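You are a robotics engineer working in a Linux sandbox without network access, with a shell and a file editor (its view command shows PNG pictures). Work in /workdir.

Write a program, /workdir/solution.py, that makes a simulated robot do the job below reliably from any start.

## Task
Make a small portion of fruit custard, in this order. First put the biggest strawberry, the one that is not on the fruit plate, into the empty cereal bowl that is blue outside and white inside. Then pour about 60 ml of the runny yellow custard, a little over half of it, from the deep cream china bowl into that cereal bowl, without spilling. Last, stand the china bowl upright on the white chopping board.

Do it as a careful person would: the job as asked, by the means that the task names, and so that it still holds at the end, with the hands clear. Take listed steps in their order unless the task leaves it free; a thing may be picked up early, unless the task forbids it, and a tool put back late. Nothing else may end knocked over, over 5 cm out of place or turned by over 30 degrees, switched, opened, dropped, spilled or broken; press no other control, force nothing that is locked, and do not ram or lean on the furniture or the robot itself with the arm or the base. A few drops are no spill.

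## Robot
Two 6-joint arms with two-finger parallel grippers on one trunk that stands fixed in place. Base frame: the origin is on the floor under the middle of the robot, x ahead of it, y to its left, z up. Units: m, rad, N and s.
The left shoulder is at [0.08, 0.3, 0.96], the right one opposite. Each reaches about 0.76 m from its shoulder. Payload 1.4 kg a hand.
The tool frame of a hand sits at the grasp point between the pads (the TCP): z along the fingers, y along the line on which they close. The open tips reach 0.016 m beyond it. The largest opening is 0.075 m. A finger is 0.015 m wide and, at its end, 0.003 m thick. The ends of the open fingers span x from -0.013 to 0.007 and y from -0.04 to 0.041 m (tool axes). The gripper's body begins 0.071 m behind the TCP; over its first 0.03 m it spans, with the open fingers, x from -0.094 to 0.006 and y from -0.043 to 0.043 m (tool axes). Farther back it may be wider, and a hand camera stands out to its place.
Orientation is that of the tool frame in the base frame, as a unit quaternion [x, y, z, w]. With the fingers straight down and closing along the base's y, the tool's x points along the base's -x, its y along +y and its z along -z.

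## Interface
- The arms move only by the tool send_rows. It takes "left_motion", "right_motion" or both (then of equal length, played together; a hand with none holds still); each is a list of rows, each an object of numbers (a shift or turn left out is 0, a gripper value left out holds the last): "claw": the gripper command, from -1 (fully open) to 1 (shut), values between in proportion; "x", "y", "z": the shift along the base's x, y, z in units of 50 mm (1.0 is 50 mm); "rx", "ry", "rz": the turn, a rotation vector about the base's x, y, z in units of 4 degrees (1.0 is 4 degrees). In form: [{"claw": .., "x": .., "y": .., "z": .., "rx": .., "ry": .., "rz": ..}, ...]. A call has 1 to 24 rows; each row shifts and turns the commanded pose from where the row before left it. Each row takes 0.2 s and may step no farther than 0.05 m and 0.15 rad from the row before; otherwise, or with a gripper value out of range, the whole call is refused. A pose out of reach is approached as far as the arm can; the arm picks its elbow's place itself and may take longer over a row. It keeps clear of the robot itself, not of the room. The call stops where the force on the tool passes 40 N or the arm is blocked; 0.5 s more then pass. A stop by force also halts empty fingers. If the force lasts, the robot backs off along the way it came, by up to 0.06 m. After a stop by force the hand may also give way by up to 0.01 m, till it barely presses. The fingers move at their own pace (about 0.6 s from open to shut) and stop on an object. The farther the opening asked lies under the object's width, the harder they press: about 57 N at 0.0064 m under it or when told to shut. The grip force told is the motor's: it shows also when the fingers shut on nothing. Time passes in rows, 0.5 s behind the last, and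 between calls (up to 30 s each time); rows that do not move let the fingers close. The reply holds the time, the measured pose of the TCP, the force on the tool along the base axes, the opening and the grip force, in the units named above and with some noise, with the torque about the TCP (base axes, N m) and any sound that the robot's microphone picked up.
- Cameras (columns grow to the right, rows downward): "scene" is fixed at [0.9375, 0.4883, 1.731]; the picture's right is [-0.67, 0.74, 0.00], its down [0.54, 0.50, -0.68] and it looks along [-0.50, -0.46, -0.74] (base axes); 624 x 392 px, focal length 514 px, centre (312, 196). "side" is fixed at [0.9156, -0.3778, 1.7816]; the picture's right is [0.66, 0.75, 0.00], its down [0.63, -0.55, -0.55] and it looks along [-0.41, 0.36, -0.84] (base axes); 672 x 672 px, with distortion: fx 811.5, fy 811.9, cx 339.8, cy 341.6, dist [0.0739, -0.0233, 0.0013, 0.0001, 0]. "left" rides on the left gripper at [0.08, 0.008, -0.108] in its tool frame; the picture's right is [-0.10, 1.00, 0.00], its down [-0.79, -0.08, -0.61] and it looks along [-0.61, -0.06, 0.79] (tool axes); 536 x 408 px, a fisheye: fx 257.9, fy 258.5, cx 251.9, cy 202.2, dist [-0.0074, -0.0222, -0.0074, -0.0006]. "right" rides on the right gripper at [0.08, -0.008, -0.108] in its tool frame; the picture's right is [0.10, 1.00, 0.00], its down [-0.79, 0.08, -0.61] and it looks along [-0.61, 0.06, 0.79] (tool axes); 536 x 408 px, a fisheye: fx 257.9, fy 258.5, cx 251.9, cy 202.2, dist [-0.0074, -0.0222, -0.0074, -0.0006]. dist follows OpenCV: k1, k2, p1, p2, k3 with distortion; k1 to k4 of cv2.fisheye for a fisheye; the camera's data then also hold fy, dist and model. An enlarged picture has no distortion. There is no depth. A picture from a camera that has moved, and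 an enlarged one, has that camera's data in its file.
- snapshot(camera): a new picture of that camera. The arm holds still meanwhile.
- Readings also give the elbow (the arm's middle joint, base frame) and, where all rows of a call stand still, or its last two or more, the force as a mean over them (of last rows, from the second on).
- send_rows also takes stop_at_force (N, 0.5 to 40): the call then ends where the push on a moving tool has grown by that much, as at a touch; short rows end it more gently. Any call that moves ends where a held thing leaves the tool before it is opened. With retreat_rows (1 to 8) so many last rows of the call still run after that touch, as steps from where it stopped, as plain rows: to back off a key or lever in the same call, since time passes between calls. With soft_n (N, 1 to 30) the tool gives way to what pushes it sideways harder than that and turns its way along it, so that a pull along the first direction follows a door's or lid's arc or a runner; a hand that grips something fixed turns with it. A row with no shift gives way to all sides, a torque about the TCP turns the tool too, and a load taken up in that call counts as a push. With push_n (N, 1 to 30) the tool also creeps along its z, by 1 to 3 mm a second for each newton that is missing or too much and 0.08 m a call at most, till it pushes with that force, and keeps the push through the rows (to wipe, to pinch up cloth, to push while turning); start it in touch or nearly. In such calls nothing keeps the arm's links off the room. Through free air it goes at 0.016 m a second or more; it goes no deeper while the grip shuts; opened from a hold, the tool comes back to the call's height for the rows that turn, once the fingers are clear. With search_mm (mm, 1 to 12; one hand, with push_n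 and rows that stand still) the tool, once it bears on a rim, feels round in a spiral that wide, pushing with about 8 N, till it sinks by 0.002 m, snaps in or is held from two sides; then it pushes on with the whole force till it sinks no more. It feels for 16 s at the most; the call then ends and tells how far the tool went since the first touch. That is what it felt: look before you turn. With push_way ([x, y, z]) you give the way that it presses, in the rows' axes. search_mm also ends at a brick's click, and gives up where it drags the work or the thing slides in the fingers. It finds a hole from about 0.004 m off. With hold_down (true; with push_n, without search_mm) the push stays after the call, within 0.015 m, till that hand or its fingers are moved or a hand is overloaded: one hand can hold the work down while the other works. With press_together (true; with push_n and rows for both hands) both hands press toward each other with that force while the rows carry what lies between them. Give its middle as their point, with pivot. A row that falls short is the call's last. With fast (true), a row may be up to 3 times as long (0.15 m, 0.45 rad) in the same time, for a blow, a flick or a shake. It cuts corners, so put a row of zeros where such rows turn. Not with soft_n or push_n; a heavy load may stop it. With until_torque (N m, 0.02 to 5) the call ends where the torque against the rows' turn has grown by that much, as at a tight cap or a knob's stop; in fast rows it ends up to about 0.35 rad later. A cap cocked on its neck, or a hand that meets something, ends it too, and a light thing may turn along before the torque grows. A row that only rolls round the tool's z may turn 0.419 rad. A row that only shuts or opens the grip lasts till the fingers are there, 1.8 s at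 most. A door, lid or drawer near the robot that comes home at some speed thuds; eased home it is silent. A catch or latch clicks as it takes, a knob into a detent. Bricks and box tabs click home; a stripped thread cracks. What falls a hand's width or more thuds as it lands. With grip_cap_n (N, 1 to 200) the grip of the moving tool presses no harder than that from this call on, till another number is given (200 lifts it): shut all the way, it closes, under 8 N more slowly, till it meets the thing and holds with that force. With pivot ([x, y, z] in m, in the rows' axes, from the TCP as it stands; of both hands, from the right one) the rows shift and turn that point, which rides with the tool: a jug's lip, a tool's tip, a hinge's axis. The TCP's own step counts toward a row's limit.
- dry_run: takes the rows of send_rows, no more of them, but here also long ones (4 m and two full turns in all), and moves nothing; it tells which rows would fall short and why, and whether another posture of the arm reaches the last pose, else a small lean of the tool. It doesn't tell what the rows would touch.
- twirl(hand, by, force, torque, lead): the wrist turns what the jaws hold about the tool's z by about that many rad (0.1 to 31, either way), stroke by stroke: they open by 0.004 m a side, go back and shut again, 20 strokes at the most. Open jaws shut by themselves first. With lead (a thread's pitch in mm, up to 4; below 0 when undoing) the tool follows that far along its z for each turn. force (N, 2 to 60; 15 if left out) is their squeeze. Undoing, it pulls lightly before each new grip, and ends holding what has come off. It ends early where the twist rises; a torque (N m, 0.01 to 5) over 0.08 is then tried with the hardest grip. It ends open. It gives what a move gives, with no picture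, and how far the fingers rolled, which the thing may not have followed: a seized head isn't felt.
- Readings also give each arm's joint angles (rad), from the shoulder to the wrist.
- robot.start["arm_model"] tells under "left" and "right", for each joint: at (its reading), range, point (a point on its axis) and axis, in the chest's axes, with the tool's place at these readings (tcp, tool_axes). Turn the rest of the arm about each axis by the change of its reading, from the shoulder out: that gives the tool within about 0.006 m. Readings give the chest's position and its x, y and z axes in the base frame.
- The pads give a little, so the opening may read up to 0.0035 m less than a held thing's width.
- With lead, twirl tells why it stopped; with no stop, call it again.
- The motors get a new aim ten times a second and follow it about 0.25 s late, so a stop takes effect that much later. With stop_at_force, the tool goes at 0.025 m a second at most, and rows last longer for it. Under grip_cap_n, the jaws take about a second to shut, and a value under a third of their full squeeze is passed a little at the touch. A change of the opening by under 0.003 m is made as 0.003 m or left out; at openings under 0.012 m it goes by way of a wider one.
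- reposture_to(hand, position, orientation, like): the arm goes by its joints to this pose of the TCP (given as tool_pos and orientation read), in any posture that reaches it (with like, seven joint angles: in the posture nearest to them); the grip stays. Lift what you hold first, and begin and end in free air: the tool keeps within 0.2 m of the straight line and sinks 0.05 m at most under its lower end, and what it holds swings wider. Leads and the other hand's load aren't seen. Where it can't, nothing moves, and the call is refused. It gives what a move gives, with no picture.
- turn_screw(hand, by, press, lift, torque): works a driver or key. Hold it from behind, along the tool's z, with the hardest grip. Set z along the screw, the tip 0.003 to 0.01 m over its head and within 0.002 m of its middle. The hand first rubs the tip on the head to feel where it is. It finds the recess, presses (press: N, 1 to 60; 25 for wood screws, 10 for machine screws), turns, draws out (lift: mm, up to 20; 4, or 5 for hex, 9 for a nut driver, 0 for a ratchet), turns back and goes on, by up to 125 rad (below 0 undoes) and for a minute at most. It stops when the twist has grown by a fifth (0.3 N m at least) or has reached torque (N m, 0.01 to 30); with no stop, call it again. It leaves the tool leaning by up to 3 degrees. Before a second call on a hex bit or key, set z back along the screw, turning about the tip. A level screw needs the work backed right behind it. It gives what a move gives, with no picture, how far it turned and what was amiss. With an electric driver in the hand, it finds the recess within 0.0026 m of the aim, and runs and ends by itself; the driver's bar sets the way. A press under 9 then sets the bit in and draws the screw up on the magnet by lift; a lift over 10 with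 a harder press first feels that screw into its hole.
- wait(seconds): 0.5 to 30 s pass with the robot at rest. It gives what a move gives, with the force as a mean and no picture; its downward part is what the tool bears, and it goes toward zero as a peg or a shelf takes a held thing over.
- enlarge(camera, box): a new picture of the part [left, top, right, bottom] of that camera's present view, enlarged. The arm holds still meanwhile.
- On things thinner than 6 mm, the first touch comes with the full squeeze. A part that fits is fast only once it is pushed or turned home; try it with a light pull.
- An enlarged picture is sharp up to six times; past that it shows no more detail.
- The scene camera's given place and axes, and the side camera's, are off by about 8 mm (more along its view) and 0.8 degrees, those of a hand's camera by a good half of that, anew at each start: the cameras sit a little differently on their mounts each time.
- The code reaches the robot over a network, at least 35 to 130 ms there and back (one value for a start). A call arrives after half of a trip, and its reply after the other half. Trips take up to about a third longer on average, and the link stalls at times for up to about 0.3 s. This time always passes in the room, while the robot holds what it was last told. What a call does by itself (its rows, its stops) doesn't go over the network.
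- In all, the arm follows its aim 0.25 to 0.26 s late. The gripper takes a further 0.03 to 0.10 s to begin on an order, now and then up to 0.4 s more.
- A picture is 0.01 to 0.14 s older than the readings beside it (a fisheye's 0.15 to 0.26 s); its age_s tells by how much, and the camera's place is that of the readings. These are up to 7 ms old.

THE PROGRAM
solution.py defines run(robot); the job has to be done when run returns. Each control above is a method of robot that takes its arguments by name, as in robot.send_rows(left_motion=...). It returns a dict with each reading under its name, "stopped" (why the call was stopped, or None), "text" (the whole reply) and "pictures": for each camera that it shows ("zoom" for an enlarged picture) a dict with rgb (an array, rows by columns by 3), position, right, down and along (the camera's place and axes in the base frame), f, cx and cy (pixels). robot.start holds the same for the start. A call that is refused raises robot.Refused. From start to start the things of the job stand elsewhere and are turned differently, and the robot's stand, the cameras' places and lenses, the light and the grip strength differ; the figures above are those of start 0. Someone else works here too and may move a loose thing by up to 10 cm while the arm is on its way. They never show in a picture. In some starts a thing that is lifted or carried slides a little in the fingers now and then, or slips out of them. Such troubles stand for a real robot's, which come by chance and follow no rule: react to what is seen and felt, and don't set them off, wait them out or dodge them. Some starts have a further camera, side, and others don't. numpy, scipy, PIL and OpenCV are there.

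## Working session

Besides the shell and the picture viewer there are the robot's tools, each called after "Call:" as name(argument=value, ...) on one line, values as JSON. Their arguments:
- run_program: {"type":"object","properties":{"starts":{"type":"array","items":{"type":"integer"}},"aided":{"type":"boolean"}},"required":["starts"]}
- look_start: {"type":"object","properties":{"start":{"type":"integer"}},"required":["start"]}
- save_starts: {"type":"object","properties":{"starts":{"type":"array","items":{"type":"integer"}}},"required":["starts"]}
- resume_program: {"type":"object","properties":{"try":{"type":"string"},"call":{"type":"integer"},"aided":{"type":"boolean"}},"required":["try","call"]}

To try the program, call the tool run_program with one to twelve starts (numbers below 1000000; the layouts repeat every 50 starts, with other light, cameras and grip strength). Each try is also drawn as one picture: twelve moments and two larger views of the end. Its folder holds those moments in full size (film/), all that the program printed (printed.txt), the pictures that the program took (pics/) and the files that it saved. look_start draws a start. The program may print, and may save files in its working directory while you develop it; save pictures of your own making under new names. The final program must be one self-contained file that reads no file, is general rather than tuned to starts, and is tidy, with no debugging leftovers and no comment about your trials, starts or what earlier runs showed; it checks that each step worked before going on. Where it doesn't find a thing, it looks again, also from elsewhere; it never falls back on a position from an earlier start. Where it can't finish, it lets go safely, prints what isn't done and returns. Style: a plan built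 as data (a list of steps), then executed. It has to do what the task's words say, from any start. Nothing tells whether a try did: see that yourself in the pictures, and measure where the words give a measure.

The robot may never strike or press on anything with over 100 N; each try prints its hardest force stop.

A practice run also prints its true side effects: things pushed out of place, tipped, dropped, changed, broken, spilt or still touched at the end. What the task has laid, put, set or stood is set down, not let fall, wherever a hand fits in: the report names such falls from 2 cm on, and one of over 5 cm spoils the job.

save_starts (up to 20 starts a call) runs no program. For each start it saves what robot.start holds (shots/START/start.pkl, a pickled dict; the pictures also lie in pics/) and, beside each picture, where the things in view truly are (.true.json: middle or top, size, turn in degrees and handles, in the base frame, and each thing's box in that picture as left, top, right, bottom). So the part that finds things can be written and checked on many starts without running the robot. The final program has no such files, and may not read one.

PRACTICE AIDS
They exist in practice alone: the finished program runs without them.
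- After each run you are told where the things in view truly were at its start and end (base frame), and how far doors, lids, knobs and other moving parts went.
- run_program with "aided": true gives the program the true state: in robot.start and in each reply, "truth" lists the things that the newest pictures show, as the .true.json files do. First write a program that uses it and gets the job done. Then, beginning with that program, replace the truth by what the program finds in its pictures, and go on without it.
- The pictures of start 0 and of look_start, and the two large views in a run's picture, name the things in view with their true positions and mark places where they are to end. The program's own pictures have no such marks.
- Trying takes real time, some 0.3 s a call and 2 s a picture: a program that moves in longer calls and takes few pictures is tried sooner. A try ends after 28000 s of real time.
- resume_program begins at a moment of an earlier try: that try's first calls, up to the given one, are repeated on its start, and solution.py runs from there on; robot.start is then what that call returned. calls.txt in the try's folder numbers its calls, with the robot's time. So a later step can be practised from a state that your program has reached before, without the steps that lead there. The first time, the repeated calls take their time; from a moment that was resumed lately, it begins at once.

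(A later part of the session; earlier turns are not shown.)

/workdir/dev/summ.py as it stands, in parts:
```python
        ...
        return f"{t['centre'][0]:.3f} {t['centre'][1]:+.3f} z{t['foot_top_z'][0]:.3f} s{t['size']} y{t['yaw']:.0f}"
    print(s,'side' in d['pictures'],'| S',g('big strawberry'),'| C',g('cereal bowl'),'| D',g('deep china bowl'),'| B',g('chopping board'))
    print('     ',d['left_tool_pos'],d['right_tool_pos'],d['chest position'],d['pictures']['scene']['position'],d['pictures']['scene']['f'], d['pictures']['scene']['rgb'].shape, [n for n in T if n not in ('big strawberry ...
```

```bash
cd /workdir; cat > dev/mont.py <<'E'
import pickle, os, sys
import numpy as np
from PIL import Image, ImageDraw
cam=sys.argv[1]; ss=[int(x) for x in sys.argv[3:]]; out=sys.argv[2]
ims=[]
for s in ss:
    d=pickle.load(open(f'shots/{s}/start.pkl','rb'))
    im=Image.fromarray(d['pictures'][cam]['rgb']); ImageDraw.Draw(im).text((4,4),str(s),fill=(255,255,0)); ims.append(im)
w,h=ims[0].size; n=3; m=(len(ims)+n-1)//n
M=Image.new('RGB',(w*n,h*m))
for i,im in enumerate(ims): M.paste(im,((i%n)*w,(i//n)*h))
M.save(out)
E
python3 dev/mont.py scene dev/m1.png 0 1 2 3 4 5 6 7 8 9 10 11; python3 dev/mont.py side dev/m2.png 1 2 3 4 5 6; python3 - <<'E'
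import pickle,os
for s in sorted(int(x) for x in os.listdir('/workdir/shots')):
    d=pickle.load(open(f'/workdir/shots/{s}/start.pkl','rb'))
    p=d['pictures']['side']; print(s,p['position'],p['f'],p['rgb'].shape, d['left_orientation'], d['right_orientation'], d['pictures']['right']['f'], d['pictures']['right']['cx'],d['pictures']['right']['rgb'].shape)
E
```

```text
0 [ 0.9156 -0.3778  1.7816] 811.5 (672, 672, 3) [0.004, 1.0, 0.004, 0.003] [-0.001, 1.0, -0.004, 0.0] 257.9 251.9 (408, 536, 3)
1 [0.8854 0.5711 1.5536] 694.7 (672, 672, 3) [0.006, 1.0, 0.003, 0.004] [0.001, 1.0, 0.003, 0.003] 257.9 251.9 (408, 536, 3)
2 [ 0.6762 -0.5726  1.703 ] 747.2 (672, 672, 3) [0.001, 1.0, -0.003, 0.002] [-0.003, 1.0, 0.004, 0.006] 257.9 251.9 (408, 536, 3)
3 [ 0.8557 -0.5989  1.6457] 688.3 (672, 672, 3) [0.005, 1.0, -0.003, 0.004] [0.001, 1.0, -0.003, 0.003] 257.9 251.9 (408, 536, 3)
4 [ 0.8707 -0.8504  1.8913] 897.9 (672, 672, 3) [0.0, 1.0, 0.004, -0.003] [-0.004, 1.0, 0.004, 0.004] 257.9 251.9 (408, 536, 3)
5 [0.1742 0.5089 1.7591] 616.9 (672, 672, 3) [0.004, 1.0, 0.003, 0.003] [0.0, 1.0, 0.003, 0.007] 257.9 251.9 (408, 536, 3)
6 [0.8189 0.6723 1.638 ] 722.7 (672, 672, 3) [0.005, 1.0, 0.002, 0.003] [0.0, 1.0, -0.004, -0.006] 257.9 251.9 (408, 536, 3)
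7 [1.1519 0.1683 1.5445] 647.9 (672, 672, 3) [0.0, 1.0, 0.004, 0.001] [-0.004, 1.0, 0.003, -0.009] 257.9 251.9 (408, 536, 3)
8 [ 0.931  -0.2447  1.7762] 792.2 (672, 672, 3) [0.002, 1.0, 0.003, 0.005] [0.0, 1.0, 0.003, 0.003] 257.9 251.9 (408, 536, 3)
9 [ 0.4148 -0.7034  1.6921] 690.7 (672, 672, 3) [0.004, 1.0, -0.004, 0.001] [-0.001, 1.0, 0.003, -0.001] 257.9 251.9 (408, 536, 3)
10 [ 0.9664 -0.8033  1.8729] 897.9 (672, 672, 3) [0.003, 1.0, 0.0, -0.007] [-0.003, 1.0, 0.003, -0.001] 257.9 251.9 (408, 536, 3)
11 [ 0.9846 -0.2549  1.7637] 755.1 (672, 672, 3) [0.005, 1.0, -0.004, 0.002] [0.0, 1.0, 0.003, -0.001] 257.9 251.9 (408, 536, 3)
12 [ 1.0362 -0.8554  1.8831] 897.9 (672, 672, 3) [0.0, 1.0, 0.001, 0.001] [0.0, 1.0, -0.002, 0.004] 257.9 251.9 (408, 536, 3)
13 [ 0.1714 -0.4685  1.7297] 684.1 (672, 672, 3) [-0.001, 1.0, 0.003, 0.003] [0.001, 1.0, 0.003, -0.006] 257.9 251.9 (408, 536, 3)
14 [0.0354 0.4923 1.6502] 626.7 (672, 672, 3) [0.002, 1.0, 0.004, -0.008] [0.0, 1.0, 0.003, 0.003] 257.9 251.9 (408, 536, 3)
15 [ 0.9081 -0.2985  1.7945] 662.1 (672, 672, 3) [0.003, 1.0, -0.003, 0.001] [-0.006, 1.0, 0.003, 0.009] 257.9 251.9 (408, 536, 3)
16 [0.886  0.5137 1.6559] 765.8 (672, 672, 3) [0.001, 1.0, -0.003, 0.003] [0.0, 1.0, 0.004, 0.0] 257.9 251.9 (408, 536, 3)
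17 [0.1645 0.3761 1.8127] 726.9 (672, 672, 3) [0.0, 1.0, 0.003, -0.007] [0.0, 1.0, 0.0, 0.006] 257.9 251.9 (408, 536, 3)
18 [ 0.9314 -0.2325  1.7947] 766.4 (672, 672, 3) [0.0, 1.0, 0.003, 0.001] [-0.001, 1.0, -0.002, 0.0] 257.9 251.9 (408, 536, 3)
19 [1.0493 0.2698 1.6924] 650.6 (672, 672, 3) [0.005, 1.0, -0.003, 0.002] [-0.004, 1.0, 0.003, 0.002] 257.9 251.9 (408, 536, 3)
20 [1.0113 0.4731 1.6483] 699.3 (672, 672, 3) [0.001, 1.0, -0.004, 0.004] [-0.001, 1.0, -0.004, 0.008] 257.9 251.9 (408, 536, 3)
21 [0.6066 0.7518 1.5155] 691.4 (672, 672, 3) [0.0, 1.0, 0.005, 0.0] [0.001, 1.0, 0.001, -0.006] 257.9 251.9 (408, 536, 3)
22 [0.9037 0.3959 1.6629] 755.8 (672, 672, 3) [-0.004, 1.0, -0.003, 0.001] [0.0, 1.0, -0.003, 0.0] 257.9 251.9 (408, 536, 3)
23 [ 0.7562 -0.5118  1.787 ] 673.1 (672, 672, 3) [0.001, 1.0, -0.003, 0.001] [-0.005, 1.0, 0.003, 0.001] 257.9 251.9 (408, 536, 3)
24 [-0.0073 -0.3217  1.7597] 764.7 (672, 672, 3) [0.0, 1.0, 0.003, 0.003] [0.0, 1.0, 0.004, 0.005] 257.9 251.9 (408, 536, 3)
25 [ 0.1798 -0.5162  1.8099] 622.0 (672, 672, 3) [0.004, 1.0, -0.001, 0.007] [-0.003, 1.0, -0.003, 0.001] 257.9 251.9 (408, 536, 3)
26 [ 0.9518 -0.4397  1.6937] 778.4 (672, 672, 3) [0.004, 1.0, 0.004, 0.003] [-0.002, 1.0, 0.003, -0.002] 257.9 251.9 (408, 536, 3)
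27 [ 0.6889 -0.5632  1.6715] 685.1 (672, 672, 3) [0.005, 1.0, 0.004, 0.003] [0.0, 1.0, 0.003, 0.001] 257.9 251.9 (408, 536, 3)
28 [ 0.6922 -0.5177  1.7876] 766.4 (672, 672, 3) [0.006, 1.0, -0.003, -0.005] [0.001, 1.0, 0.004, 0.0] 257.9 251.9 (408, 536, 3)
29 [ 0.7363 -0.6733  1.5443] 849.3 (672, 672, 3) [0.003, 1.0, 0.001, -0.003] [-0.003, 1.0, -0.001, -0.007] 257.9 251.9 (408, 536, 3)
30 [ 0.8147 -0.7796  1.5224] 694.5 (672, 672, 3) [0.005, 1.0, 0.004, 0.006] [0.0, 1.0, 0.004, 0.002] 257.9 251.9 (408, 536, 3)
31 [1.0076 0.5102 1.5816] 583.2 (672, 672, 3) [-0.003, 1.0, 0.005, 0.0] [-0.001, 1.0, 0.002, 0.002] 257.9 251.9 (408, 536, 3)
33 [1.017  0.7612 1.877 ] 897.9 (672, 672, 3) [0.005, 1.0, 0.001, 0.002] [-0.003, 1.0, -0.001, 0.001] 257.9 251.9 (408, 536, 3)
34 [0.7079 0.4475 1.8159] 692.4 (672, 672, 3) [0.0, 1.0, 0.003, 0.002] [0.0, 1.0, 0.001, 0.002] 257.9 251.9 (408, 536, 3)
35 [0.1316 0.4718 1.7826] 695.4 (672, 672, 3) [0.001, 1.0, 0.003, 0.002] [-0.001, 1.0, -0.004, -0.001] 257.9 251.9 (408, 536, 3)
36 [0.1595 0.5145 1.6981] 628.6 (672, 672, 3) [0.004, 1.0, 0.004, 0.001] [0.0, 1.0, 0.004, 0.002] 257.9 251.9 (408, 536, 3)
37 [0.1845 0.7159 1.6461] 620.6 (672, 672, 3) [0.0, 1.0, 0.004, 0.002] [0.001, 1.0, 0.005, 0.004] 257.9 251.9 (408, 536, 3)
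38 [1.0001 0.213  1.7962] 628.4 (672, 672, 3) [0.0, 1.0, -0.003, 0.007] [-0.004, 1.0, 0.002, 0.004] 257.9 251.9 (408, 536, 3)
39 [ 0.6849 -0.5816  1.7334] 669.6 (672, 672, 3) [-0.001, 1.0, -0.003, 0.001] [0.0, 1.0, 0.003, 0.003] 257.9 251.9 (408, 536, 3)
```

View /workdir/dev/m1.png

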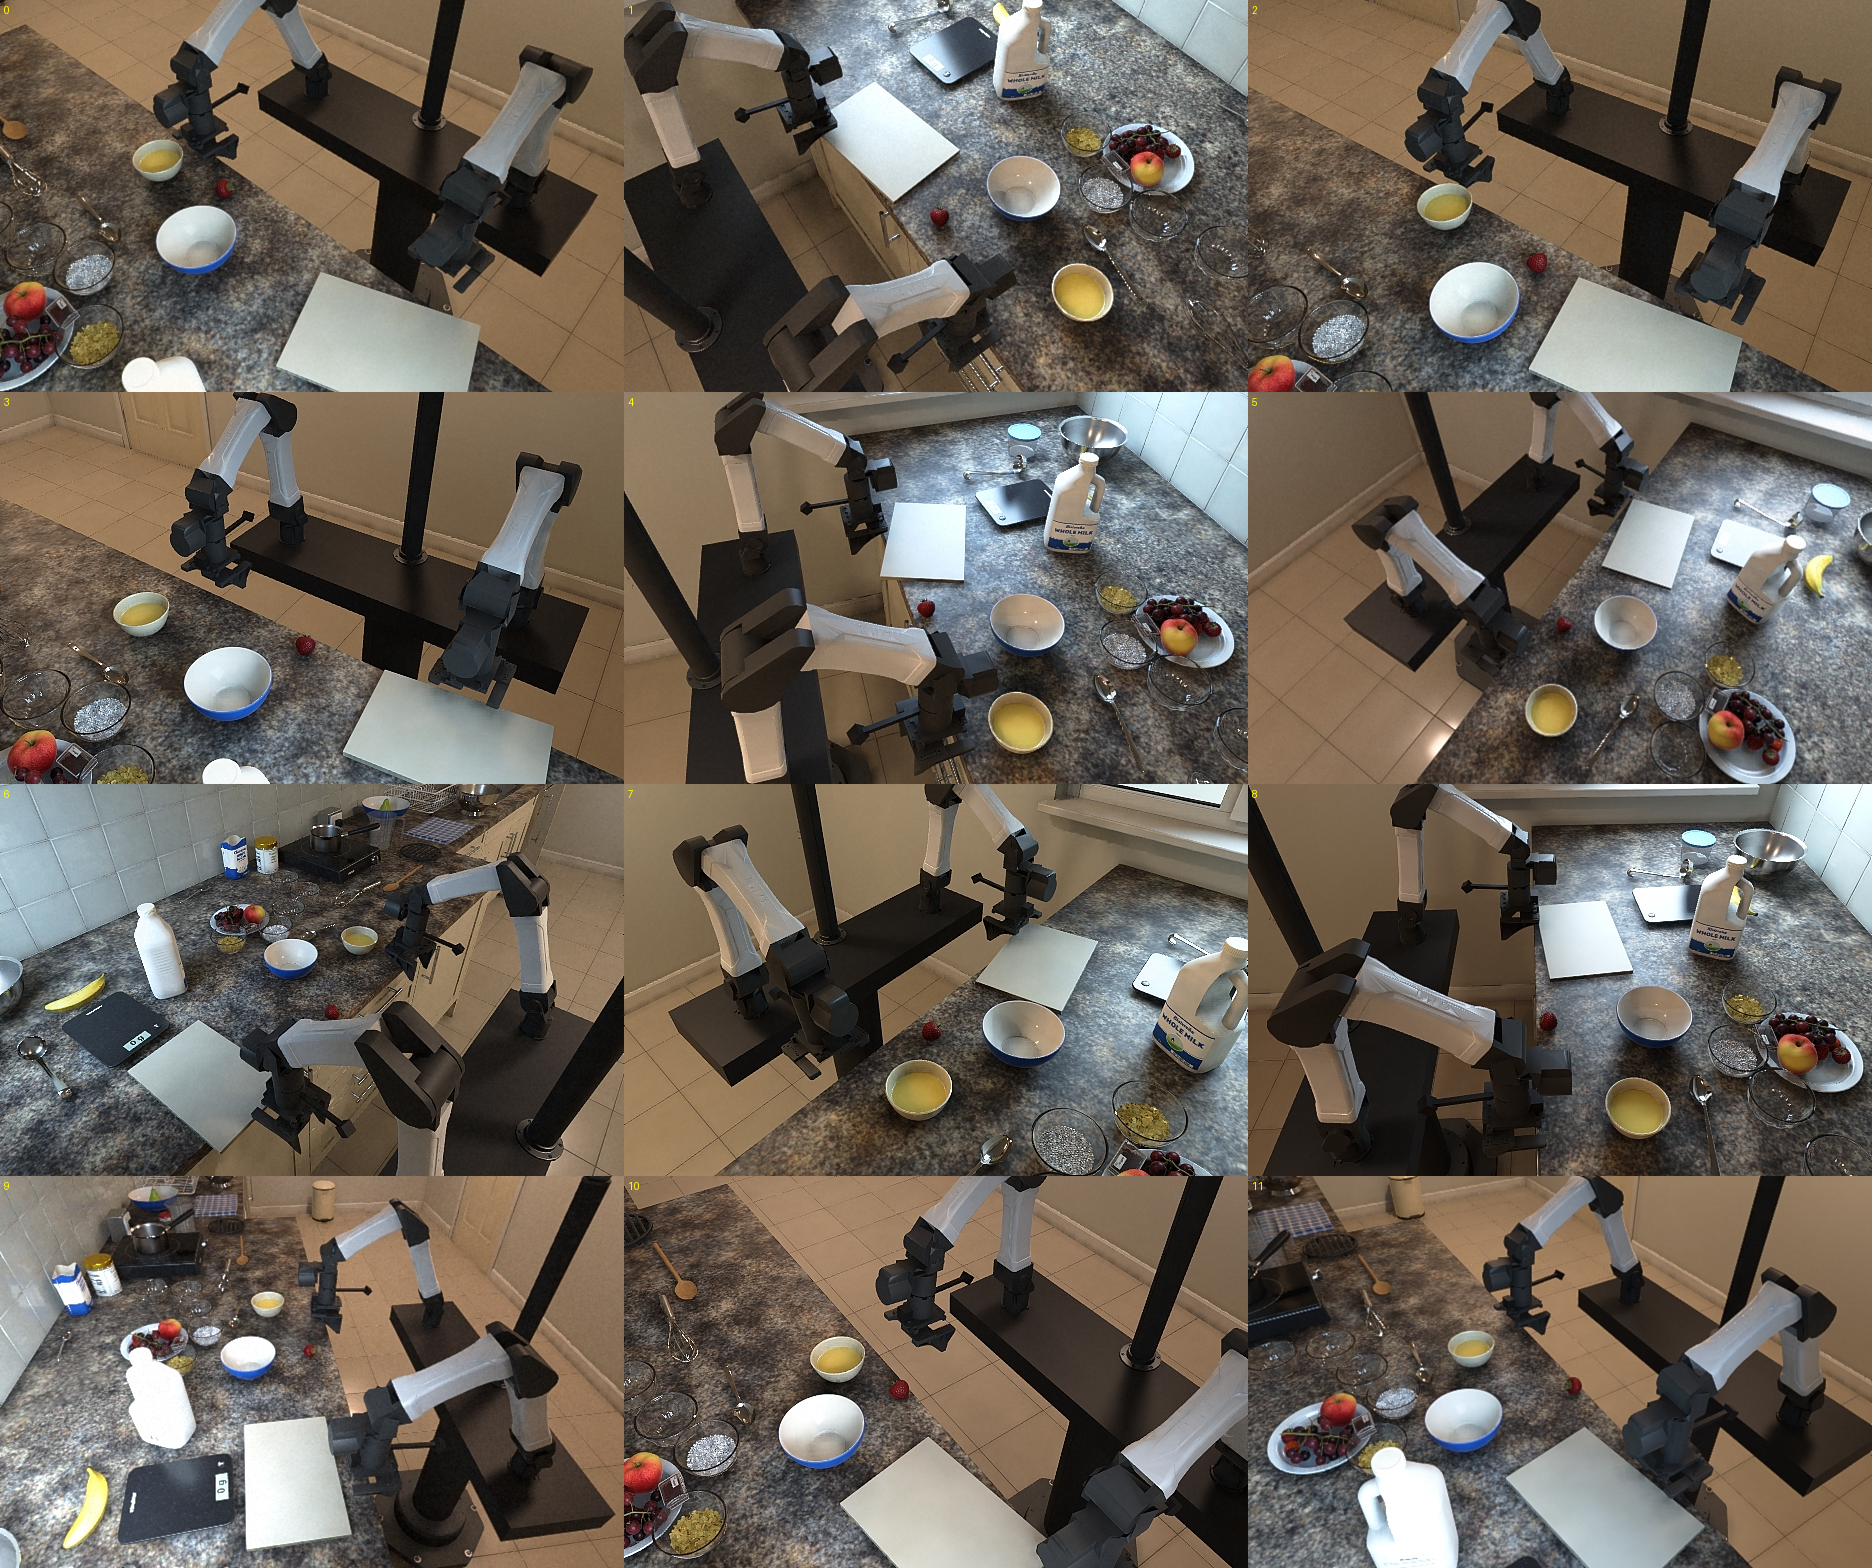

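View /workdir/dev/m2.png

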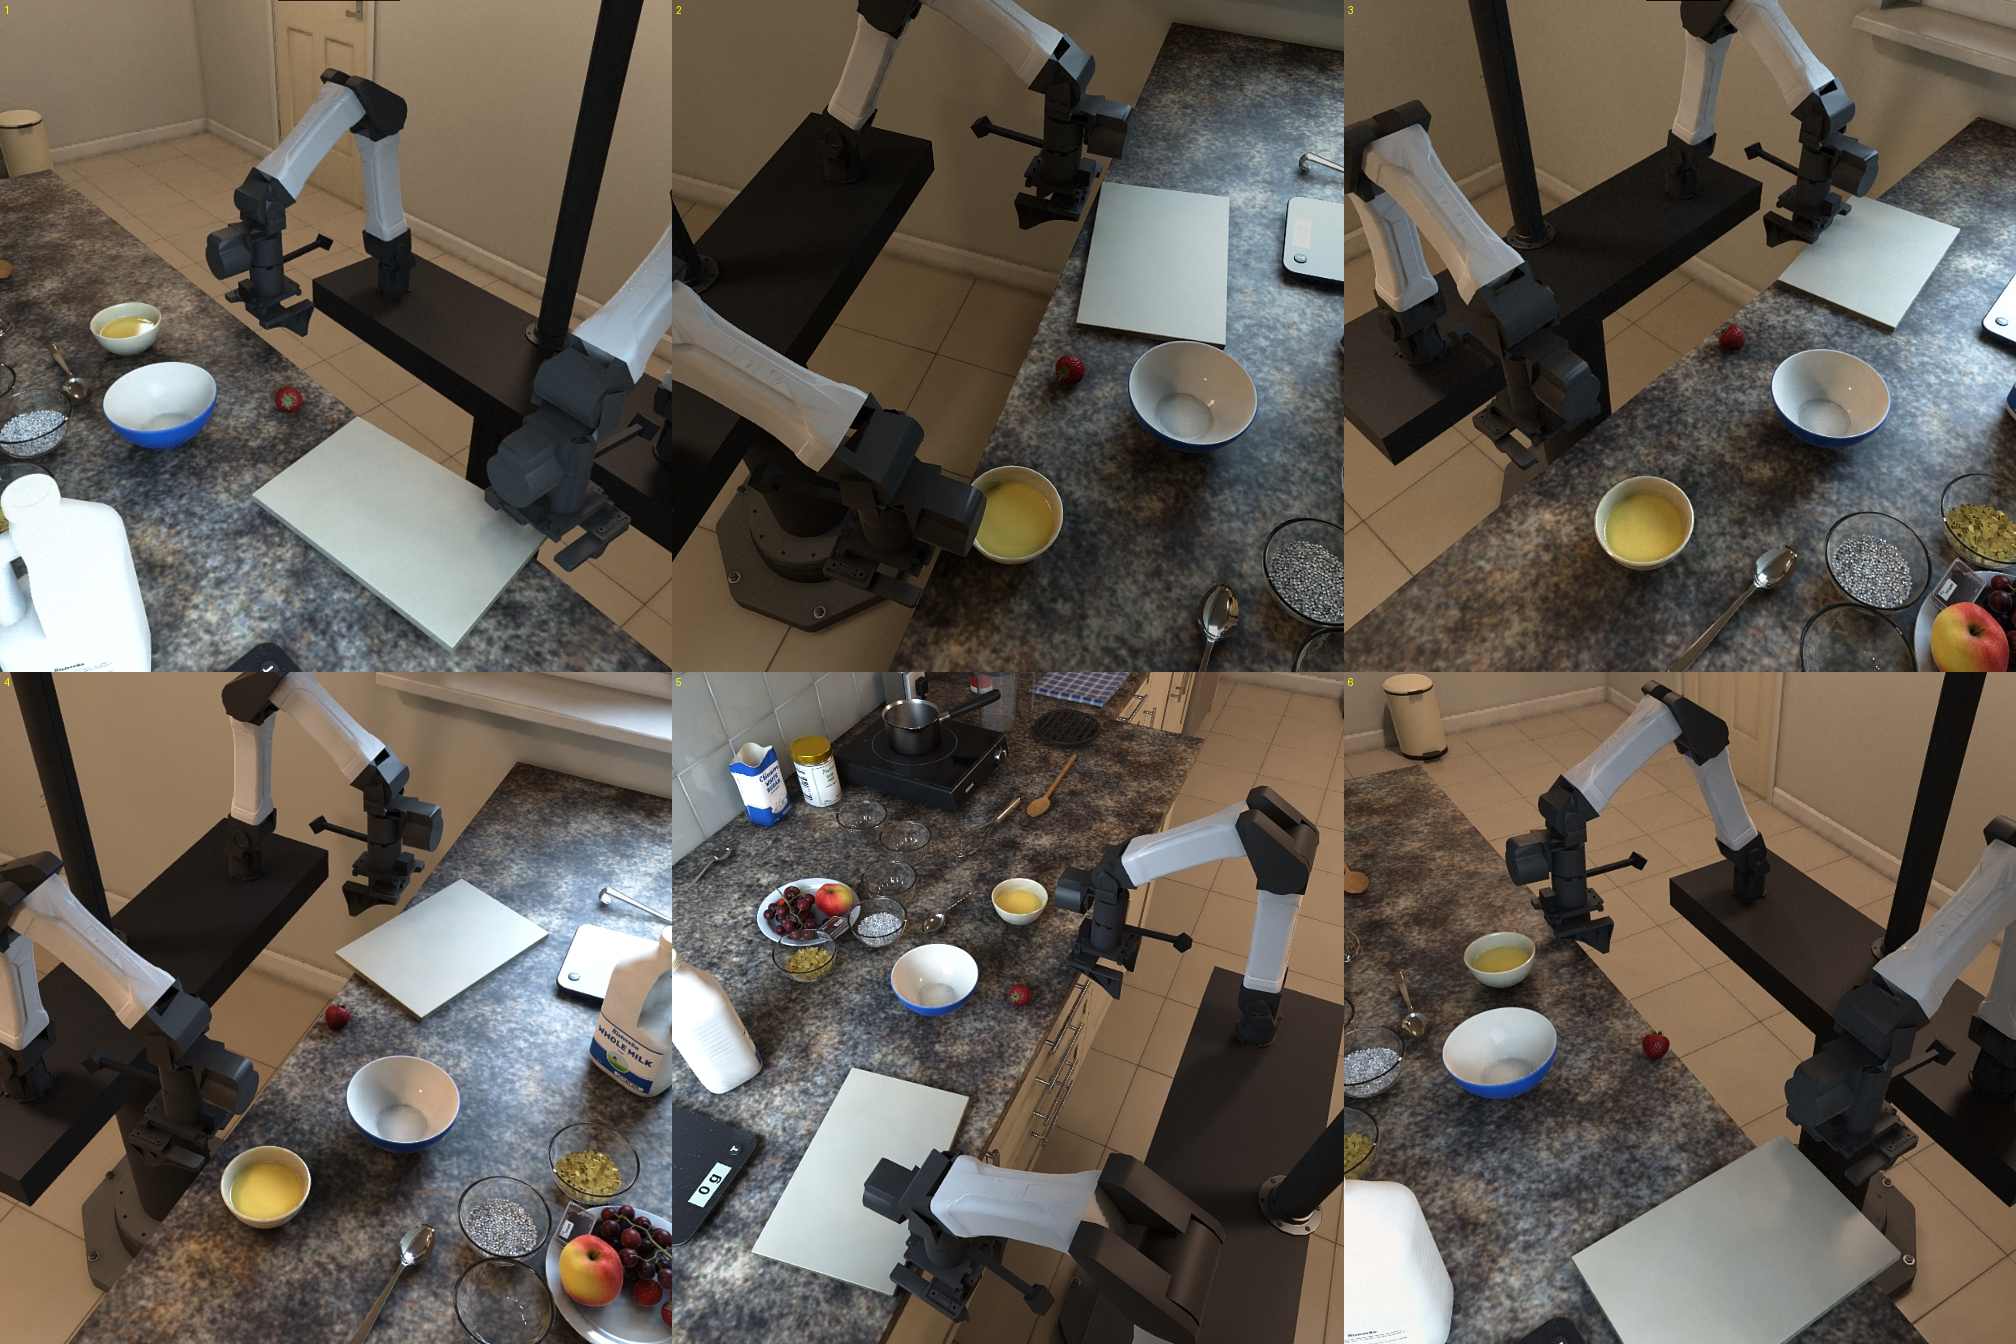

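```bash
cd /workdir; cat > dev/kin.py <<'E'
import numpy as np, pickle, json, glob, os
from scipy.spatial.transform import Rotation as Rot
J=[0,1,3,4,5,6]
def skew(a): return np.array([[0,-a[2],a[1]],[a[2],0,-a[0]],[-a[1],a[0],0]])
class Arm:
    def __init__(s,start,side):
        m=start['arm_model'][side]; c=np.array(start['chest position'])
        s.at=np.array(m['at'])[J]; s.lo,s.hi=np.array(m['range'])[J].T
        s.pt=np.array(m['point'])[J]+c; ax=np.array(m['axis'])[J]; s.ax=ax/np.linalg.norm(ax,axis=1)[:,None]
        s.tcp=np.array(m['tcp'])+c; s.R0=Rot.from_matrix(np.array(m['tool_axes']).T).as_matrix()
        s.K=[skew(a) for a in s.ax]; s.K2=[k@k for k in s.K]
    def fk(s,q):
        R=np.eye(3); t=np.zeros(3); P=np.empty((6,3)); A=np.empty((6,3))
        for i in range(6):
            P[i]=R@s.pt[i]+t; A[i]=R@s.ax[i]
            d=q[i]-s.at[i]
            R=R@(np.eye(3)+np.sin(d)*s.K[i]+(1-np.cos(d))*s.K2[i]); t=P[i]-R@s.pt[i]
        return R@s.tcp+t,R@s.R0,P,A
    def ik(s,p,R,q=None,it=40,m=0.0):
        q=s.at.copy() if q is None else q.copy()
        for _ in range(it):
            pp,RR,P,A=s.fk(q)
            E=R@RR.T
            e=np.r_[p-pp,0.2*Rot.from_matrix(E).as_rotvec()]
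            if e@e<1e-8: break
            Jm=np.vstack([np.cross(A,pp-P).T,0.2*A.T])
            dq=np.linalg.solve(Jm.T@Jm+1e-4*np.eye(6),Jm.T@e)
            dq*=min(1,0.5/np.abs(dq).max())
            q=np.clip(q+dq,s.lo+m,s.hi-m)
        return q,np.linalg.norm(e)
def load(s):
    d=pickle.load(open(f'/workdir/shots/{s}/start.pkl','rb')); T={}
    for f in glob.glob(f'/workdir/shots/{s}/pics/*.true.json'):
        for t in json.load(open(f))['things']:
            if 'centre' in t and 'size' in t: T[t['name']]=t
    return d,T
STARTS=sorted(int(x) for x in os.listdir('/workdir/shots'))
E
cat > dev/reach.py <<'E'
from kin import *
for s in STARTS:
    d,T=load(s); b=T['chopping board']; c=np.array(b['centre'][:2]); y=np.radians(b['yaw']); u=np.array([np.cos(y),np.sin(y)]); v=np.array([-u[1],u[0]])
    S=np.array([0.06,-0.3]); L=np.array([0.06,0.3])
    g=[c+a*u+bb*v for a in np.linspace(-.09,.09,7) for bb in np.linspace(-.04,.04,5)]
    f=lambda n,S:np.linalg.norm(np.array(T[n]['centre'][:2])-S)-0.02
    print(s,'board %.3f'%(min(np.linalg.norm(p-S) for p in g)-0.02),'china %.3f'%f('deep china bowl',S),'cereal R %.3f L %.3f'%(f('cereal bowl',S),f('cereal bowl',L)),'berry R %.3f L %.3f'%(f('big strawberry',S),f('big strawberry',L)), 'cereal-china %.3f'%np.linalg.norm(np.subtract(T['cereal bowl']['centre'],T['deep china bowl']['centre'])[:2]),'berry-cereal %.3f'%np.linalg.norm(np.subtract(T['cereal bowl']['centre'],T['big strawberry']['centre'])[:2]),'berry-china %.3f'%np.linalg.norm(np.subtract(T['deep china bowl']['centre'],T['big strawberry']['centre'])[:2]))
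E
cd dev; python3 reach.py
cat > /workdir/solution.py <<'E'
import numpy as np, pickle
from scipy.spatial.transform import Rotation as Rot
def run(robot):
    print(robot.start.get('truth'))
    out={}
    for name,cam,box in [('grip_side','side',[370,0,540,200]),('grip_scene','scene',[140,40,270,180]),('china_side','side',[90,465,220,595]),('china_scene','scene',[120,125,195,195]),('cereal_side','side',[310,360,475,520]),('cereal_scene','scene',[145,190,250,290]),('berry_side','side',[215,385,285,455])]:
        r=robot.enlarge(camera=cam,box=box)
        print(name,r['time_s'],{k:{a:(b.shape if a=='rgb' else b) for a,b in p.items()} for k,p in r['pictures'].items()})
        out[name]=r
    rows=[{'z':0.5}]*8
    r=robot.send_rows(left_motion=rows,right_motion=rows)
    print(r['text']); print(r.keys(), r['pictures'].keys())
    r=robot.dry_run(right_motion=[{'x':4.0},{'x':4.0}])
    print(r)
    r=robot.send_rows(right_motion=[{'x':0.4,'ry':-0.5}]*8)
    print(r['text'])
    r=robot.snapshot(camera='right'); print(r['text'])
    r=robot.wait(seconds=1.0); print(r['text'])
    r=robot.enlarge(camera='right',box=[150,150,400,400]); print({k:{a:(b.shape if a=='rgb' else b) for a,b in p.items()} for k,p in r['pictures'].items()})
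    pickle.dump(out,open('zooms.pkl','wb'))
E
```

```text
0 board 0.688 china 0.476 cereal R 0.608 L 0.676 berry R 0.444 L 0.627 cereal-china 0.268 berry-cereal 0.170 berry-china 0.165
1 board 0.518 china 0.498 cereal R 0.563 L 0.699 berry R 0.434 L 0.535 cereal-china 0.237 berry-cereal 0.174 berry-china 0.314
2 board 0.668 china 0.481 cereal R 0.682 L 0.705 berry R 0.554 L 0.566 cereal-china 0.257 berry-cereal 0.152 berry-china 0.225
3 board 0.629 china 0.474 cereal R 0.591 L 0.628 berry R 0.451 L 0.459 cereal-china 0.287 berry-cereal 0.187 berry-china 0.338
4 board 0.563 china 0.416 cereal R 0.534 L 0.674 berry R 0.444 L 0.456 cereal-china 0.211 berry-cereal 0.218 berry-china 0.331
5 board 0.595 china 0.477 cereal R 0.550 L 0.643 berry R 0.404 L 0.585 cereal-china 0.268 berry-cereal 0.147 berry-china 0.226
6 board 0.709 china 0.503 cereal R 0.636 L 0.671 berry R 0.498 L 0.468 cereal-china 0.232 berry-cereal 0.209 berry-china 0.306
7 board 0.565 china 0.458 cereal R 0.576 L 0.625 berry R 0.404 L 0.558 cereal-china 0.220 berry-cereal 0.171 berry-china 0.159
8 board 0.577 china 0.479 cereal R 0.578 L 0.675 berry R 0.399 L 0.496 cereal-china 0.206 berry-cereal 0.213 berry-china 0.268
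9 board 0.683 china 0.549 cereal R 0.649 L 0.715 berry R 0.465 L 0.604 cereal-china 0.300 berry-cereal 0.184 berry-china 0.266
10 board 0.544 china 0.451 cereal R 0.582 L 0.713 berry R 0.402 L 0.610 cereal-china 0.196 berry-cereal 0.181 berry-china 0.140
11 board 0.678 china 0.540 cereal R 0.716 L 0.702 berry R 0.487 L 0.478 cereal-china 0.256 berry-cereal 0.261 berry-china 0.267
12 board 0.591 china 0.471 cereal R 0.550 L 0.658 berry R 0.369 L 0.575 cereal-china 0.308 berry-cereal 0.181 berry-china 0.269
13 board 0.632 china 0.507 cereal R 0.630 L 0.704 berry R 0.524 L 0.559 cereal-china 0.240 berry-cereal 0.148 berry-china 0.281
14 board 0.556 china 0.467 cereal R 0.565 L 0.649 berry R 0.470 L 0.502 cereal-china 0.271 berry-cereal 0.151 berry-china 0.334
15 board 0.674 china 0.500 cereal R 0.675 L 0.649 berry R 0.525 L 0.452 cereal-china 0.311 berry-cereal 0.206 berry-china 0.347
16 board 0.614 china 0.375 cereal R 0.593 L 0.641 berry R 0.433 L 0.457 cereal-china 0.285 berry-cereal 0.207 berry-china 0.267
17 board 0.507 china 0.500 cereal R 0.576 L 0.645 berry R 0.403 L 0.593 cereal-china 0.272 berry-cereal 0.176 berry-china 0.213
18 board 0.662 china 0.473 cereal R 0.602 L 0.599 berry R 0.539 L 0.453 cereal-china 0.277 berry-cereal 0.145 berry-china 0.351
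19 board 0.609 china 0.454 cereal R 0.628 L 0.698 berry R 0.437 L 0.511 cereal-china 0.323 berry-cereal 0.221 berry-china 0.320
20 board 0.667 china 0.484 cereal R 0.598 L 0.659 berry R 0.521 L 0.512 cereal-china 0.227 berry-cereal 0.147 berry-china 0.297
21 board 0.578 china 0.464 cereal R 0.571 L 0.642 berry R 0.394 L 0.561 cereal-china 0.235 berry-cereal 0.177 berry-china 0.193
22 board 0.517 china 0.428 cereal R 0.550 L 0.643 berry R 0.377 L 0.571 cereal-china 0.208 berry-cereal 0.174 berry-china 0.147
23 board 0.642 china 0.434 cereal R 0.625 L 0.630 berry R 0.451 L 0.498 cereal-china 0.360 berry-cereal 0.185 berry-china 0.312
24 board 0.618 china 0.427 cereal R 0.549 L 0.606 berry R 0.391 L 0.569 cereal-china 0.206 berry-cereal 0.160 berry-china 0.120
25 board 0.672 china 0.368 cereal R 0.688 L 0.667 berry R 0.526 L 0.658 cereal-china 0.340 berry-cereal 0.193 berry-china 0.159
26 board 0.697 china 0.487 cereal R 0.682 L 0.677 berry R 0.553 L 0.579 cereal-china 0.231 berry-cereal 0.133 berry-china 0.154
27 board 0.552 china 0.444 cereal R 0.550 L 0.643 berry R 0.447 L 0.469 cereal-china 0.191 berry-cereal 0.178 berry-china 0.272
28 board 0.608 china 0.366 cereal R 0.590 L 0.630 berry R 0.377 L 0.527 cereal-china 0.300 berry-cereal 0.214 berry-china 0.176
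29 board 0.539 china 0.348 cereal R 0.505 L 0.548 berry R 0.368 L 0.505 cereal-china 0.204 berry-cereal 0.137 berry-china 0.117
30 board 0.535 china 0.484 cereal R 0.541 L 0.643 berry R 0.427 L 0.496 cereal-china 0.289 berry-cereal 0.160 berry-china 0.357
31 board 0.541 china 0.375 cereal R 0.513 L 0.579 berry R 0.391 L 0.505 cereal-china 0.274 berry-cereal 0.127 berry-china 0.239
33 board 0.578 china 0.433 cereal R 0.569 L 0.656 berry R 0.474 L 0.495 cereal-china 0.195 berry-cereal 0.163 berry-china 0.244
34 board 0.603 china 0.447 cereal R 0.489 L 0.642 berry R 0.546 L 0.571 cereal-china 0.155 berry-cereal 0.126 berry-china 0.281
35 board 0.571 china 0.373 cereal R 0.588 L 0.630 berry R 0.407 L 0.491 cereal-china 0.261 berry-cereal 0.196 berry-china 0.186
36 board 0.563 china 0.394 cereal R 0.550 L 0.643 berry R 0.445 L 0.532 cereal-china 0.202 berry-cereal 0.128 berry-china 0.184
37 board 0.674 china 0.375 cereal R 0.573 L 0.628 berry R 0.551 L 0.474 cereal-china 0.256 berry-cereal 0.163 berry-china 0.337
38 board 0.660 china 0.423 cereal R 0.553 L 0.677 berry R 0.496 L 0.493 cereal-china 0.207 berry-cereal 0.187 berry-china 0.313
39 board 0.625 china 0.428 cereal R 0.696 L 0.727 berry R 0.444 L 0.612 cereal-china 0.332 berry-cereal 0.254 berry-china 0.135
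```

Call:
run_program(starts=[0], aided=true)

```text
start 0: the program crashed; ended at 0 s after 1 calls; force stops 0; side effects: none; picture: runs/003_start0/film.png
truly, at the start (base frame, m): big strawberry middle [0.505, -0.17, 0.918], turned -6.0 degrees; cereal bowl middle [0.646, -0.075, 0.934], turned 9.0 degrees; deep china bowl middle [0.555, -0.327, 0.926], turned -87.0 degrees; chopping board top [0.566, 0.301, 0.912], turned -70.0 degrees; chopping board middle [0.566, 0.301, 0.906], turned -70.0 degrees; top counter drawer middle [0.682, -0.25, 0.771], slid to 0.0 (shut 0.0, open 0.475); spoon middle [0.732, -0.315, 0.909], turned 85.0 degrees; second counter drawer middle [0.682, -0.25, 0.629], slid to 0.0 (shut 0.0, open 0.475); baking cupboard door middle [0.484, 0.363, 0.506], turned to 0.0 degrees (shut 0.0, open 108.0); glass sugar bowl middle [0.82, -0.188, 0.926], turned -90.0 degrees
truly, at the end (base frame, m): big strawberry middle [0.505, -0.17, 0.918], turned -6.0 degrees; cereal bowl middle [0.646, -0.075, 0.934], turned 9.0 degrees; deep china bowl middle [0.555, -0.327, 0.926], turned -87.0 degrees; chopping board top [0.566, 0.301, 0.912], turned -70.0 degrees; chopping board middle [0.566, 0.301, 0.906], turned -70.0 degrees; top counter drawer middle [0.682, -0.25, 0.771], slid to 0.0 (shut 0.0, open 0.475); spoon middle [0.732, -0.315, 0.909], turned 85.0 degrees; second counter drawer middle [0.682, -0.25, 0.629], slid to 0.0 (shut 0.0, open 0.475); baking cupboard door middle [0.484, 0.363, 0.506], turned to 0.0 degrees (shut 0.0, open 108.0); glass sugar bowl middle [0.82, -0.188, 0.926], turned -90.0 degrees
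truly, parts that move: top counter drawer slides from 0 (shut) to 475 (open) mm: 0 at the start, 0 to 0 on the way, 0 at the end; second counter drawer slides from 0 (shut) to 475 (open) mm: 0 at the start, 0 to 0 on the way, 0 at the end; baking cupboard door turns from 0 (shut) to 108 (open) degrees: 0 at the start, 0 to 0 on the way, 0 at the end
[{'name': 'big strawberry', 'centre': [0.505, -0.17, 0.918], 'size': [0.039, 0.038, 0.035], 'yaw': -6.0, 'tilt': 0, 'foot_top_z': [0.9, 0.935]}, {'name': 'cereal bowl', 'centre': [0.646, -0.075, 0.934], 'size': [0.15, 0.148, 0.068], 'yaw': 9.0, 'tilt': 0, 'foot_top_z': [0.9, 0.968]}, {'name': 'deep china bowl', 'centre': [0.555, -0.327, 0.926], 'size': [0.11, 0.108, 0.051], 'yaw': -87.0, 'tilt': 0, 'foot_top_z': [0.9, 0.951]}, {'name': 'chopping board', 'top': [0.566, 0.301, 0.912], 'size': [0.24, 0.16], 'yaw': -70.0}, {'name': 'chopping board', 'centre': [0.566, 0.301, 0.906], 'size': [0.3, 0.2, 0.012], 'yaw': -70.0, 'tilt': 0, 'foot_top_z': [0.9, 0.912]}, {'name': 'top counter drawer', 'centre': [0.682, -0.25, 0.771], 'handles': [[0.437, -0.25, 0.789]], 'moves': 'slides', 'axis': [-1.0, 0.0, 0.0], 'now': 0.0, 'shut_open': [0.0, 0.475]}, {'name': 'spoon', 'centre': [0.732, -0.315, 0.909], 'size': [0.189, 0.039, 0.018], 'yaw': 85.0, 'tilt': 0, 'foot_top_z': [0.9, 0.918], 'handles': [[0.73, -0.341, 0.908]]}, {'name': 'second counter drawer', 'centre': [0.682, -0.25, 0.629], 'handles': [[0.437, -0.25, 0.647]], 'moves': 'slides', 'axis': [-1.0, 0.0, 0.0], 'now': 0.0, 'shut_open': [0.0, 0.475]}, {'name': 'baking cupboard door', 'centre': [0.484, 0.363, 0.506], 'handles': [[0.437, 0.094, 0.738]], 'moves': 'turns', 'axis': [0.0, 0.0, -1.0], 'pivot': [0.475, 0.668, 0.505], 'now': 0.0, 'shut_open': [0.0, 108.0]}, {'name': 'glass sugar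 bowl', 'centre': [0.82, -0.188, 0.926], 'size': [0.111, 0.109, 0.053], 'yaw': -90.0, 'tilt': 0, 'foot_top_z': [0.9, 0.953]}]
Traceback (most recent call last):
  File "solution.py", line 8, in run
    print(name,r['time_s'],{k:{a:(b.shape if a=='rgb' else b) for a,b in p.items()} for k,p in r['pictures'].items()})
               ~^^^^^^^^^^
KeyError: 'time_s'
```

```bash
cd /workdir; sed -i "s/print(name,r\['time_s'\],/print(name,list(r.keys()),r['text'],/; s/print(robot.start.get('truth'))/pass/" solution.py
```

```text
(no output)
```

Call:
run_program(starts=[0])

```text
start 0: the program ran to its end; ended at 6 s after 13 calls; force stops 0; side effects: none; picture: runs/004_start0/film.png
truly, at the start (base frame, m): big strawberry middle [0.505, -0.17, 0.918], turned -6.0 degrees; cereal bowl middle [0.646, -0.075, 0.934], turned 9.0 degrees; deep china bowl middle [0.555, -0.327, 0.926], turned -87.0 degrees; chopping board top [0.566, 0.301, 0.912], turned -70.0 degrees; chopping board middle [0.566, 0.301, 0.906], turned -70.0 degrees; top counter drawer middle [0.682, -0.25, 0.771], slid to 0.0 (shut 0.0, open 0.475); spoon middle [0.732, -0.315, 0.909], turned 85.0 degrees; second counter drawer middle [0.682, -0.25, 0.629], slid to 0.0 (shut 0.0, open 0.475); baking cupboard door middle [0.484, 0.363, 0.506], turned to 0.0 degrees (shut 0.0, open 108.0); glass sugar bowl middle [0.82, -0.188, 0.926], turned -90.0 degrees
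truly, at the end (base frame, m): big strawberry middle [0.505, -0.17, 0.918], turned -6.0 degrees; cereal bowl middle [0.646, -0.075, 0.934], turned 9.0 degrees; deep china bowl middle [0.555, -0.327, 0.926], turned -87.0 degrees; chopping board top [0.566, 0.301, 0.912], turned -70.0 degrees; spoon middle [0.732, -0.315, 0.909], turned 85.0 degrees; chopping board middle [0.566, 0.301, 0.906], turned -70.0 degrees; top counter drawer middle [0.682, -0.25, 0.771], slid to 0.0 (shut 0.0, open 0.475); glass sugar bowl middle [0.82, -0.188, 0.926], turned -90.0 degrees; fluted glass bowl middle [0.859, -0.293, 0.928], turned -90.0 degrees; second counter drawer middle [0.682, -0.25, 0.629], slid to 0.0 (shut 0.0, open 0.475); whisk middle [0.775, -0.58, 0.927], turned 86.0 degrees
truly, parts that move: top counter drawer slides from 0 (shut) to 475 (open) mm: 0 at the start, 0 to 0 on the way, 0 at the end; second counter drawer slides from 0 (shut) to 475 (open) mm: 0 at the start, 0 to 0 on the way, 0 at the end; baking cupboard door turns from 0 (shut) to 108 (open) degrees: 0 at the start, 0 to 0 on the way, 0 at the end
rn about the tool's z of", 'chest position', 'chest axes', 'pictures']) dict_keys([])
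{'stopped': None, 'text': 'right hand would fall short: row 1, 2 (row 1: joint 4 at its end (1 is at the shoulder); short by 0.196 m and 0.0 rad; no clear posture reaches the last pose from here)', 'right hand would fall short': 'row 1, 2 (row 1: joint 4 at its end (1 is at the shoulder); short by 0.196 m and 0.0 rad; no clear posture reaches the last pose from here)', 'pictures': {}}
time_s: 3.9
left_tool_pos: [0.3055, 0.3004, 1.0338]
left_orientation: [0.004, 1.0, 0.003, 0.005]
left_wrist_force: [-2.6, 0.6, -2.0]
left_ft_torque: [0.01, -0.03, -0.03]
left_width: 0.075
left_gripper_force: 0.0
left_joint angles: [0.003, 0.077, 0.0, 1.529, 1.525, 1.578, -0.005]
left_elbow: [0.1001, 0.3, 1.223]
right_tool_pos: [0.4739, -0.3026, 1.0106]
right_orientation: [-0.001, 0.997, -0.004, 0.078]
right_wrist_force: [1.2, -0.6, 1.1]
right_ft_torque: [0.01, 0.04, 0.01]
right_width: 0.075
right_gripper_force: 0.1
right_joint angles: [-0.003, 0.668, 0.0, 0.789, 1.529, 1.578, -0.005]
right_elbow: [0.243, -0.301, 1.1669]
right hand out of reach, approached as far as the arm can: row 5 (row 5: joint 4 at its end (1 is at the shoulder); short by 0.021 m and 0.035 rad)
right joints allow a turn about the tool's z of: [2.094, -2.094]
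chest position: [0.0, 0.0001, 0.9599]
chest axes: [[1.0, 0.0, 0.0], [0.0, 1.0, 0.0], [0.0, 0.0, 1.0]]
taken
time_s: 5.5
left_tool_pos: [0.3056, 0.3004, 1.0339]
left_orientation: [0.004, 1.0, 0.003, 0.005]
left_wrist_force: [-2.2, 0.0, -2.5]
left_mean force: [-2.46, -0.31, -2.06]
left_ft_torque: [0.01, -0.01, 0.01]
left_width: 0.075
left_gripper_force: 0.0
left_joint angles: [0.003, 0.077, 0.0, 1.529, 1.525, 1.578, -0.005]
left_elbow: [0.1001, 0.3, 1.223]
right_tool_pos: [0.4739, -0.3027, 1.0105]
right_orientation: [-0.001, 0.997, -0.004, 0.078]
right_wrist_force: [-1.6, -0.5, -1.3]
right_mean force: [-3.12, -0.26, -1.18]
right_ft_torque: [0.03, 0.03, -0.01]
right_width: 0.075
right_gripper_force: 0.0
right_joint angles: [-0.003, 0.668, 0.0, 0.789, 1.529, 1.578, -0.005]
right_elbow: [0.244, -0.3009, 1.1672]
chest position: [0.0, 0.0001, 0.9599]
chest axes: [[1.0, 0.0, 0.0], [0.0, 1.0, 0.0], [0.0, 0.0, 1.0]]
{'zoom': {'position': array([ 0.3782, -0.3097,  1.1047]), 'right': array([-0.0969,  0.9951, -0.0226]), 'down': array([0.6827, 0.083 , 0.7259]), 'along': array([ 0.7242,  0.0549, -0.6874]), 'f': 362.9, 'cx': 201.8, 'cy': 87.6, 'age_s': 0.218, 'rgb': (536, 536, 3)}}
```

```bash
cd /workdir/runs/004_start0; ls . pics; cat calls.txt; head -c 2500 printed.txt; python3 - <<'E'
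import pickle
from PIL import Image
o=pickle.load(open('zooms.pkl','rb'))
ims=[Image.fromarray(r['pictures']['zoom']['rgb']) for r in o.values()]
M=Image.new('RGB',(672*3,672*2))
for i,im in enumerate([ims[k] for k in (0,1,2,3,4,5)]): M.paste(im,((i%3)*672,(i//3)*672))
M.save('/workdir/dev/m1.png')
E
```

```text
.:
calls.txt
film
film.png
pics
printed.txt
solution.py
zooms.pkl

pics:
000_left.json
000_left.png
000_right.json
000_right.png
000_scene.json
000_scene.png
000_side.json
000_side.png
001_zoom.json
001_zoom.png
002_zoom.json
002_zoom.png
003_zoom.json
003_zoom.png
004_zoom.json
004_zoom.png
005_zoom.json
005_zoom.png
006_zoom.json
006_zoom.png
007_zoom.json
007_zoom.png
011_right.json
011_right.png
014_zoom.json
014_zoom.png
1 0.1 s enlarge
2 0.1 s enlarge
3 0.2 s enlarge
4 0.3 s enlarge
5 0.3 s enlarge
6 0.4 s enlarge
7 0.5 s enlarge
8 2.3 s send_rows
9 2.3 s dry_run
10 3.9 s send_rows
11 3.9 s snapshot
12 5.5 s wait
13 5.5 s enlarge
grip_side ['stopped', 'text', '3.41 times; it has an f, cx and cy of its own', 'pictures'] 3.41 times; it has an f, cx and cy of its own {'zoom': {'position': array([ 0.9156, -0.3778,  1.7816]), 'right': array([0.656 , 0.7547, 0.    ]), 'down': array([ 0.6326, -0.5499, -0.5453]), 'along': array([-0.4116,  0.3578, -0.8382]), 'f': 2767.4, 'cx': -54.3, 'cy': 1152.1, 'age_s': 0.062, 'rgb': (672, 672, 3)}}
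grip_scene ['stopped', 'text', '2.80 times; it has an f, cx and cy of its own', 'pictures'] 2.80 times; it has an f, cx and cy of its own {'zoom': {'position': array([0.9375, 0.4883, 1.731 ]), 'right': array([-0.6743,  0.7385,  0.    ]), 'down': array([ 0.5429,  0.4957, -0.6779]), 'along': array([-0.5006, -0.4571, -0.7351]), 'f': 1439.7, 'cx': 611.6, 'cy': 436.8, 'age_s': 0.086, 'rgb': (392, 624, 3)}}
china_side ['stopped', 'text', '5.21 times; it has an f, cx and cy of its own', 'pictures'] 5.21 times; it has an f, cx and cy of its own {'zoom': {'position': array([ 0.9156, -0.3778,  1.7816]), 'right': array([0.656 , 0.7547, 0.    ]), 'down': array([ 0.6326, -0.5499, -0.5453]), 'along': array([-0.4116,  0.3578, -0.8382]), 'f': 4227.4, 'cx': 1290.4, 'cy': -635.9, 'age_s': 0.115, 'rgb': (672, 672, 3)}}
china_scene ['stopped', 'text', '5.60 times; it has an f, cx and cy of its own', 'pictures'] 5.60 times; it has an f, cx and cy of its own {'zoom': {'position': array([0.9375, 0.4883, 1.731 ]), 'right': array([-0.6743,  0.7385,  0.    ]), 'down': array([ 0.5429,  0.4957, -0.6779]), 'along': array([-0.5006, -0.4571, -0.7351]), 'f': 2879.4, 'cx': 1177.2, 'cy': 397.6, 'age_s': 0.082, 'rgb': (392, 624, 3)}}
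cereal_side ['stopped', 'text', '4.08 times; it has an f, cx and cy of its own', 'pictures'] 4.08 times; it has an f, cx and cy of its own {'zoom': {'position': array([ 0.9156, -0.3778,  1.7816]), 'right': array([0.656 , 0.7547, 0.    ]), 'down': array([ 0.6326, -0.5499, -0.5453]), 'along': array([-0.4116,  0.3578, -0.8382]), 'f': 3311.4, 'cx': 121.4, 'cy': -63.7, 'age_s': 0.112, 'rgb': (672, 672, 3)}}
cereal_scene ['stopped', 'text', '3.92 times; it has an f, cx and cy of its own', 'pictures'] 3.92 times; it has an f, cx and cy of its own {'zoom': {'position': array([0.9375, 0.4883, 1.731 ]), 'right': array([-0.6743,  0.7385,  0.    ]), 'down': array([ 0.5429,  0.4957, -0.6779]), 'along': array([-0.5006, -0.4571, -0.7351]), 'f': 2015.6, 'cx': 760.8, 'cy': 23.5, 'age_s': 0.089, 'rgb': (392, 624, 3)}}
berry_side ['stopped', 'text', '9.62 times; it has an f, cx and 
```

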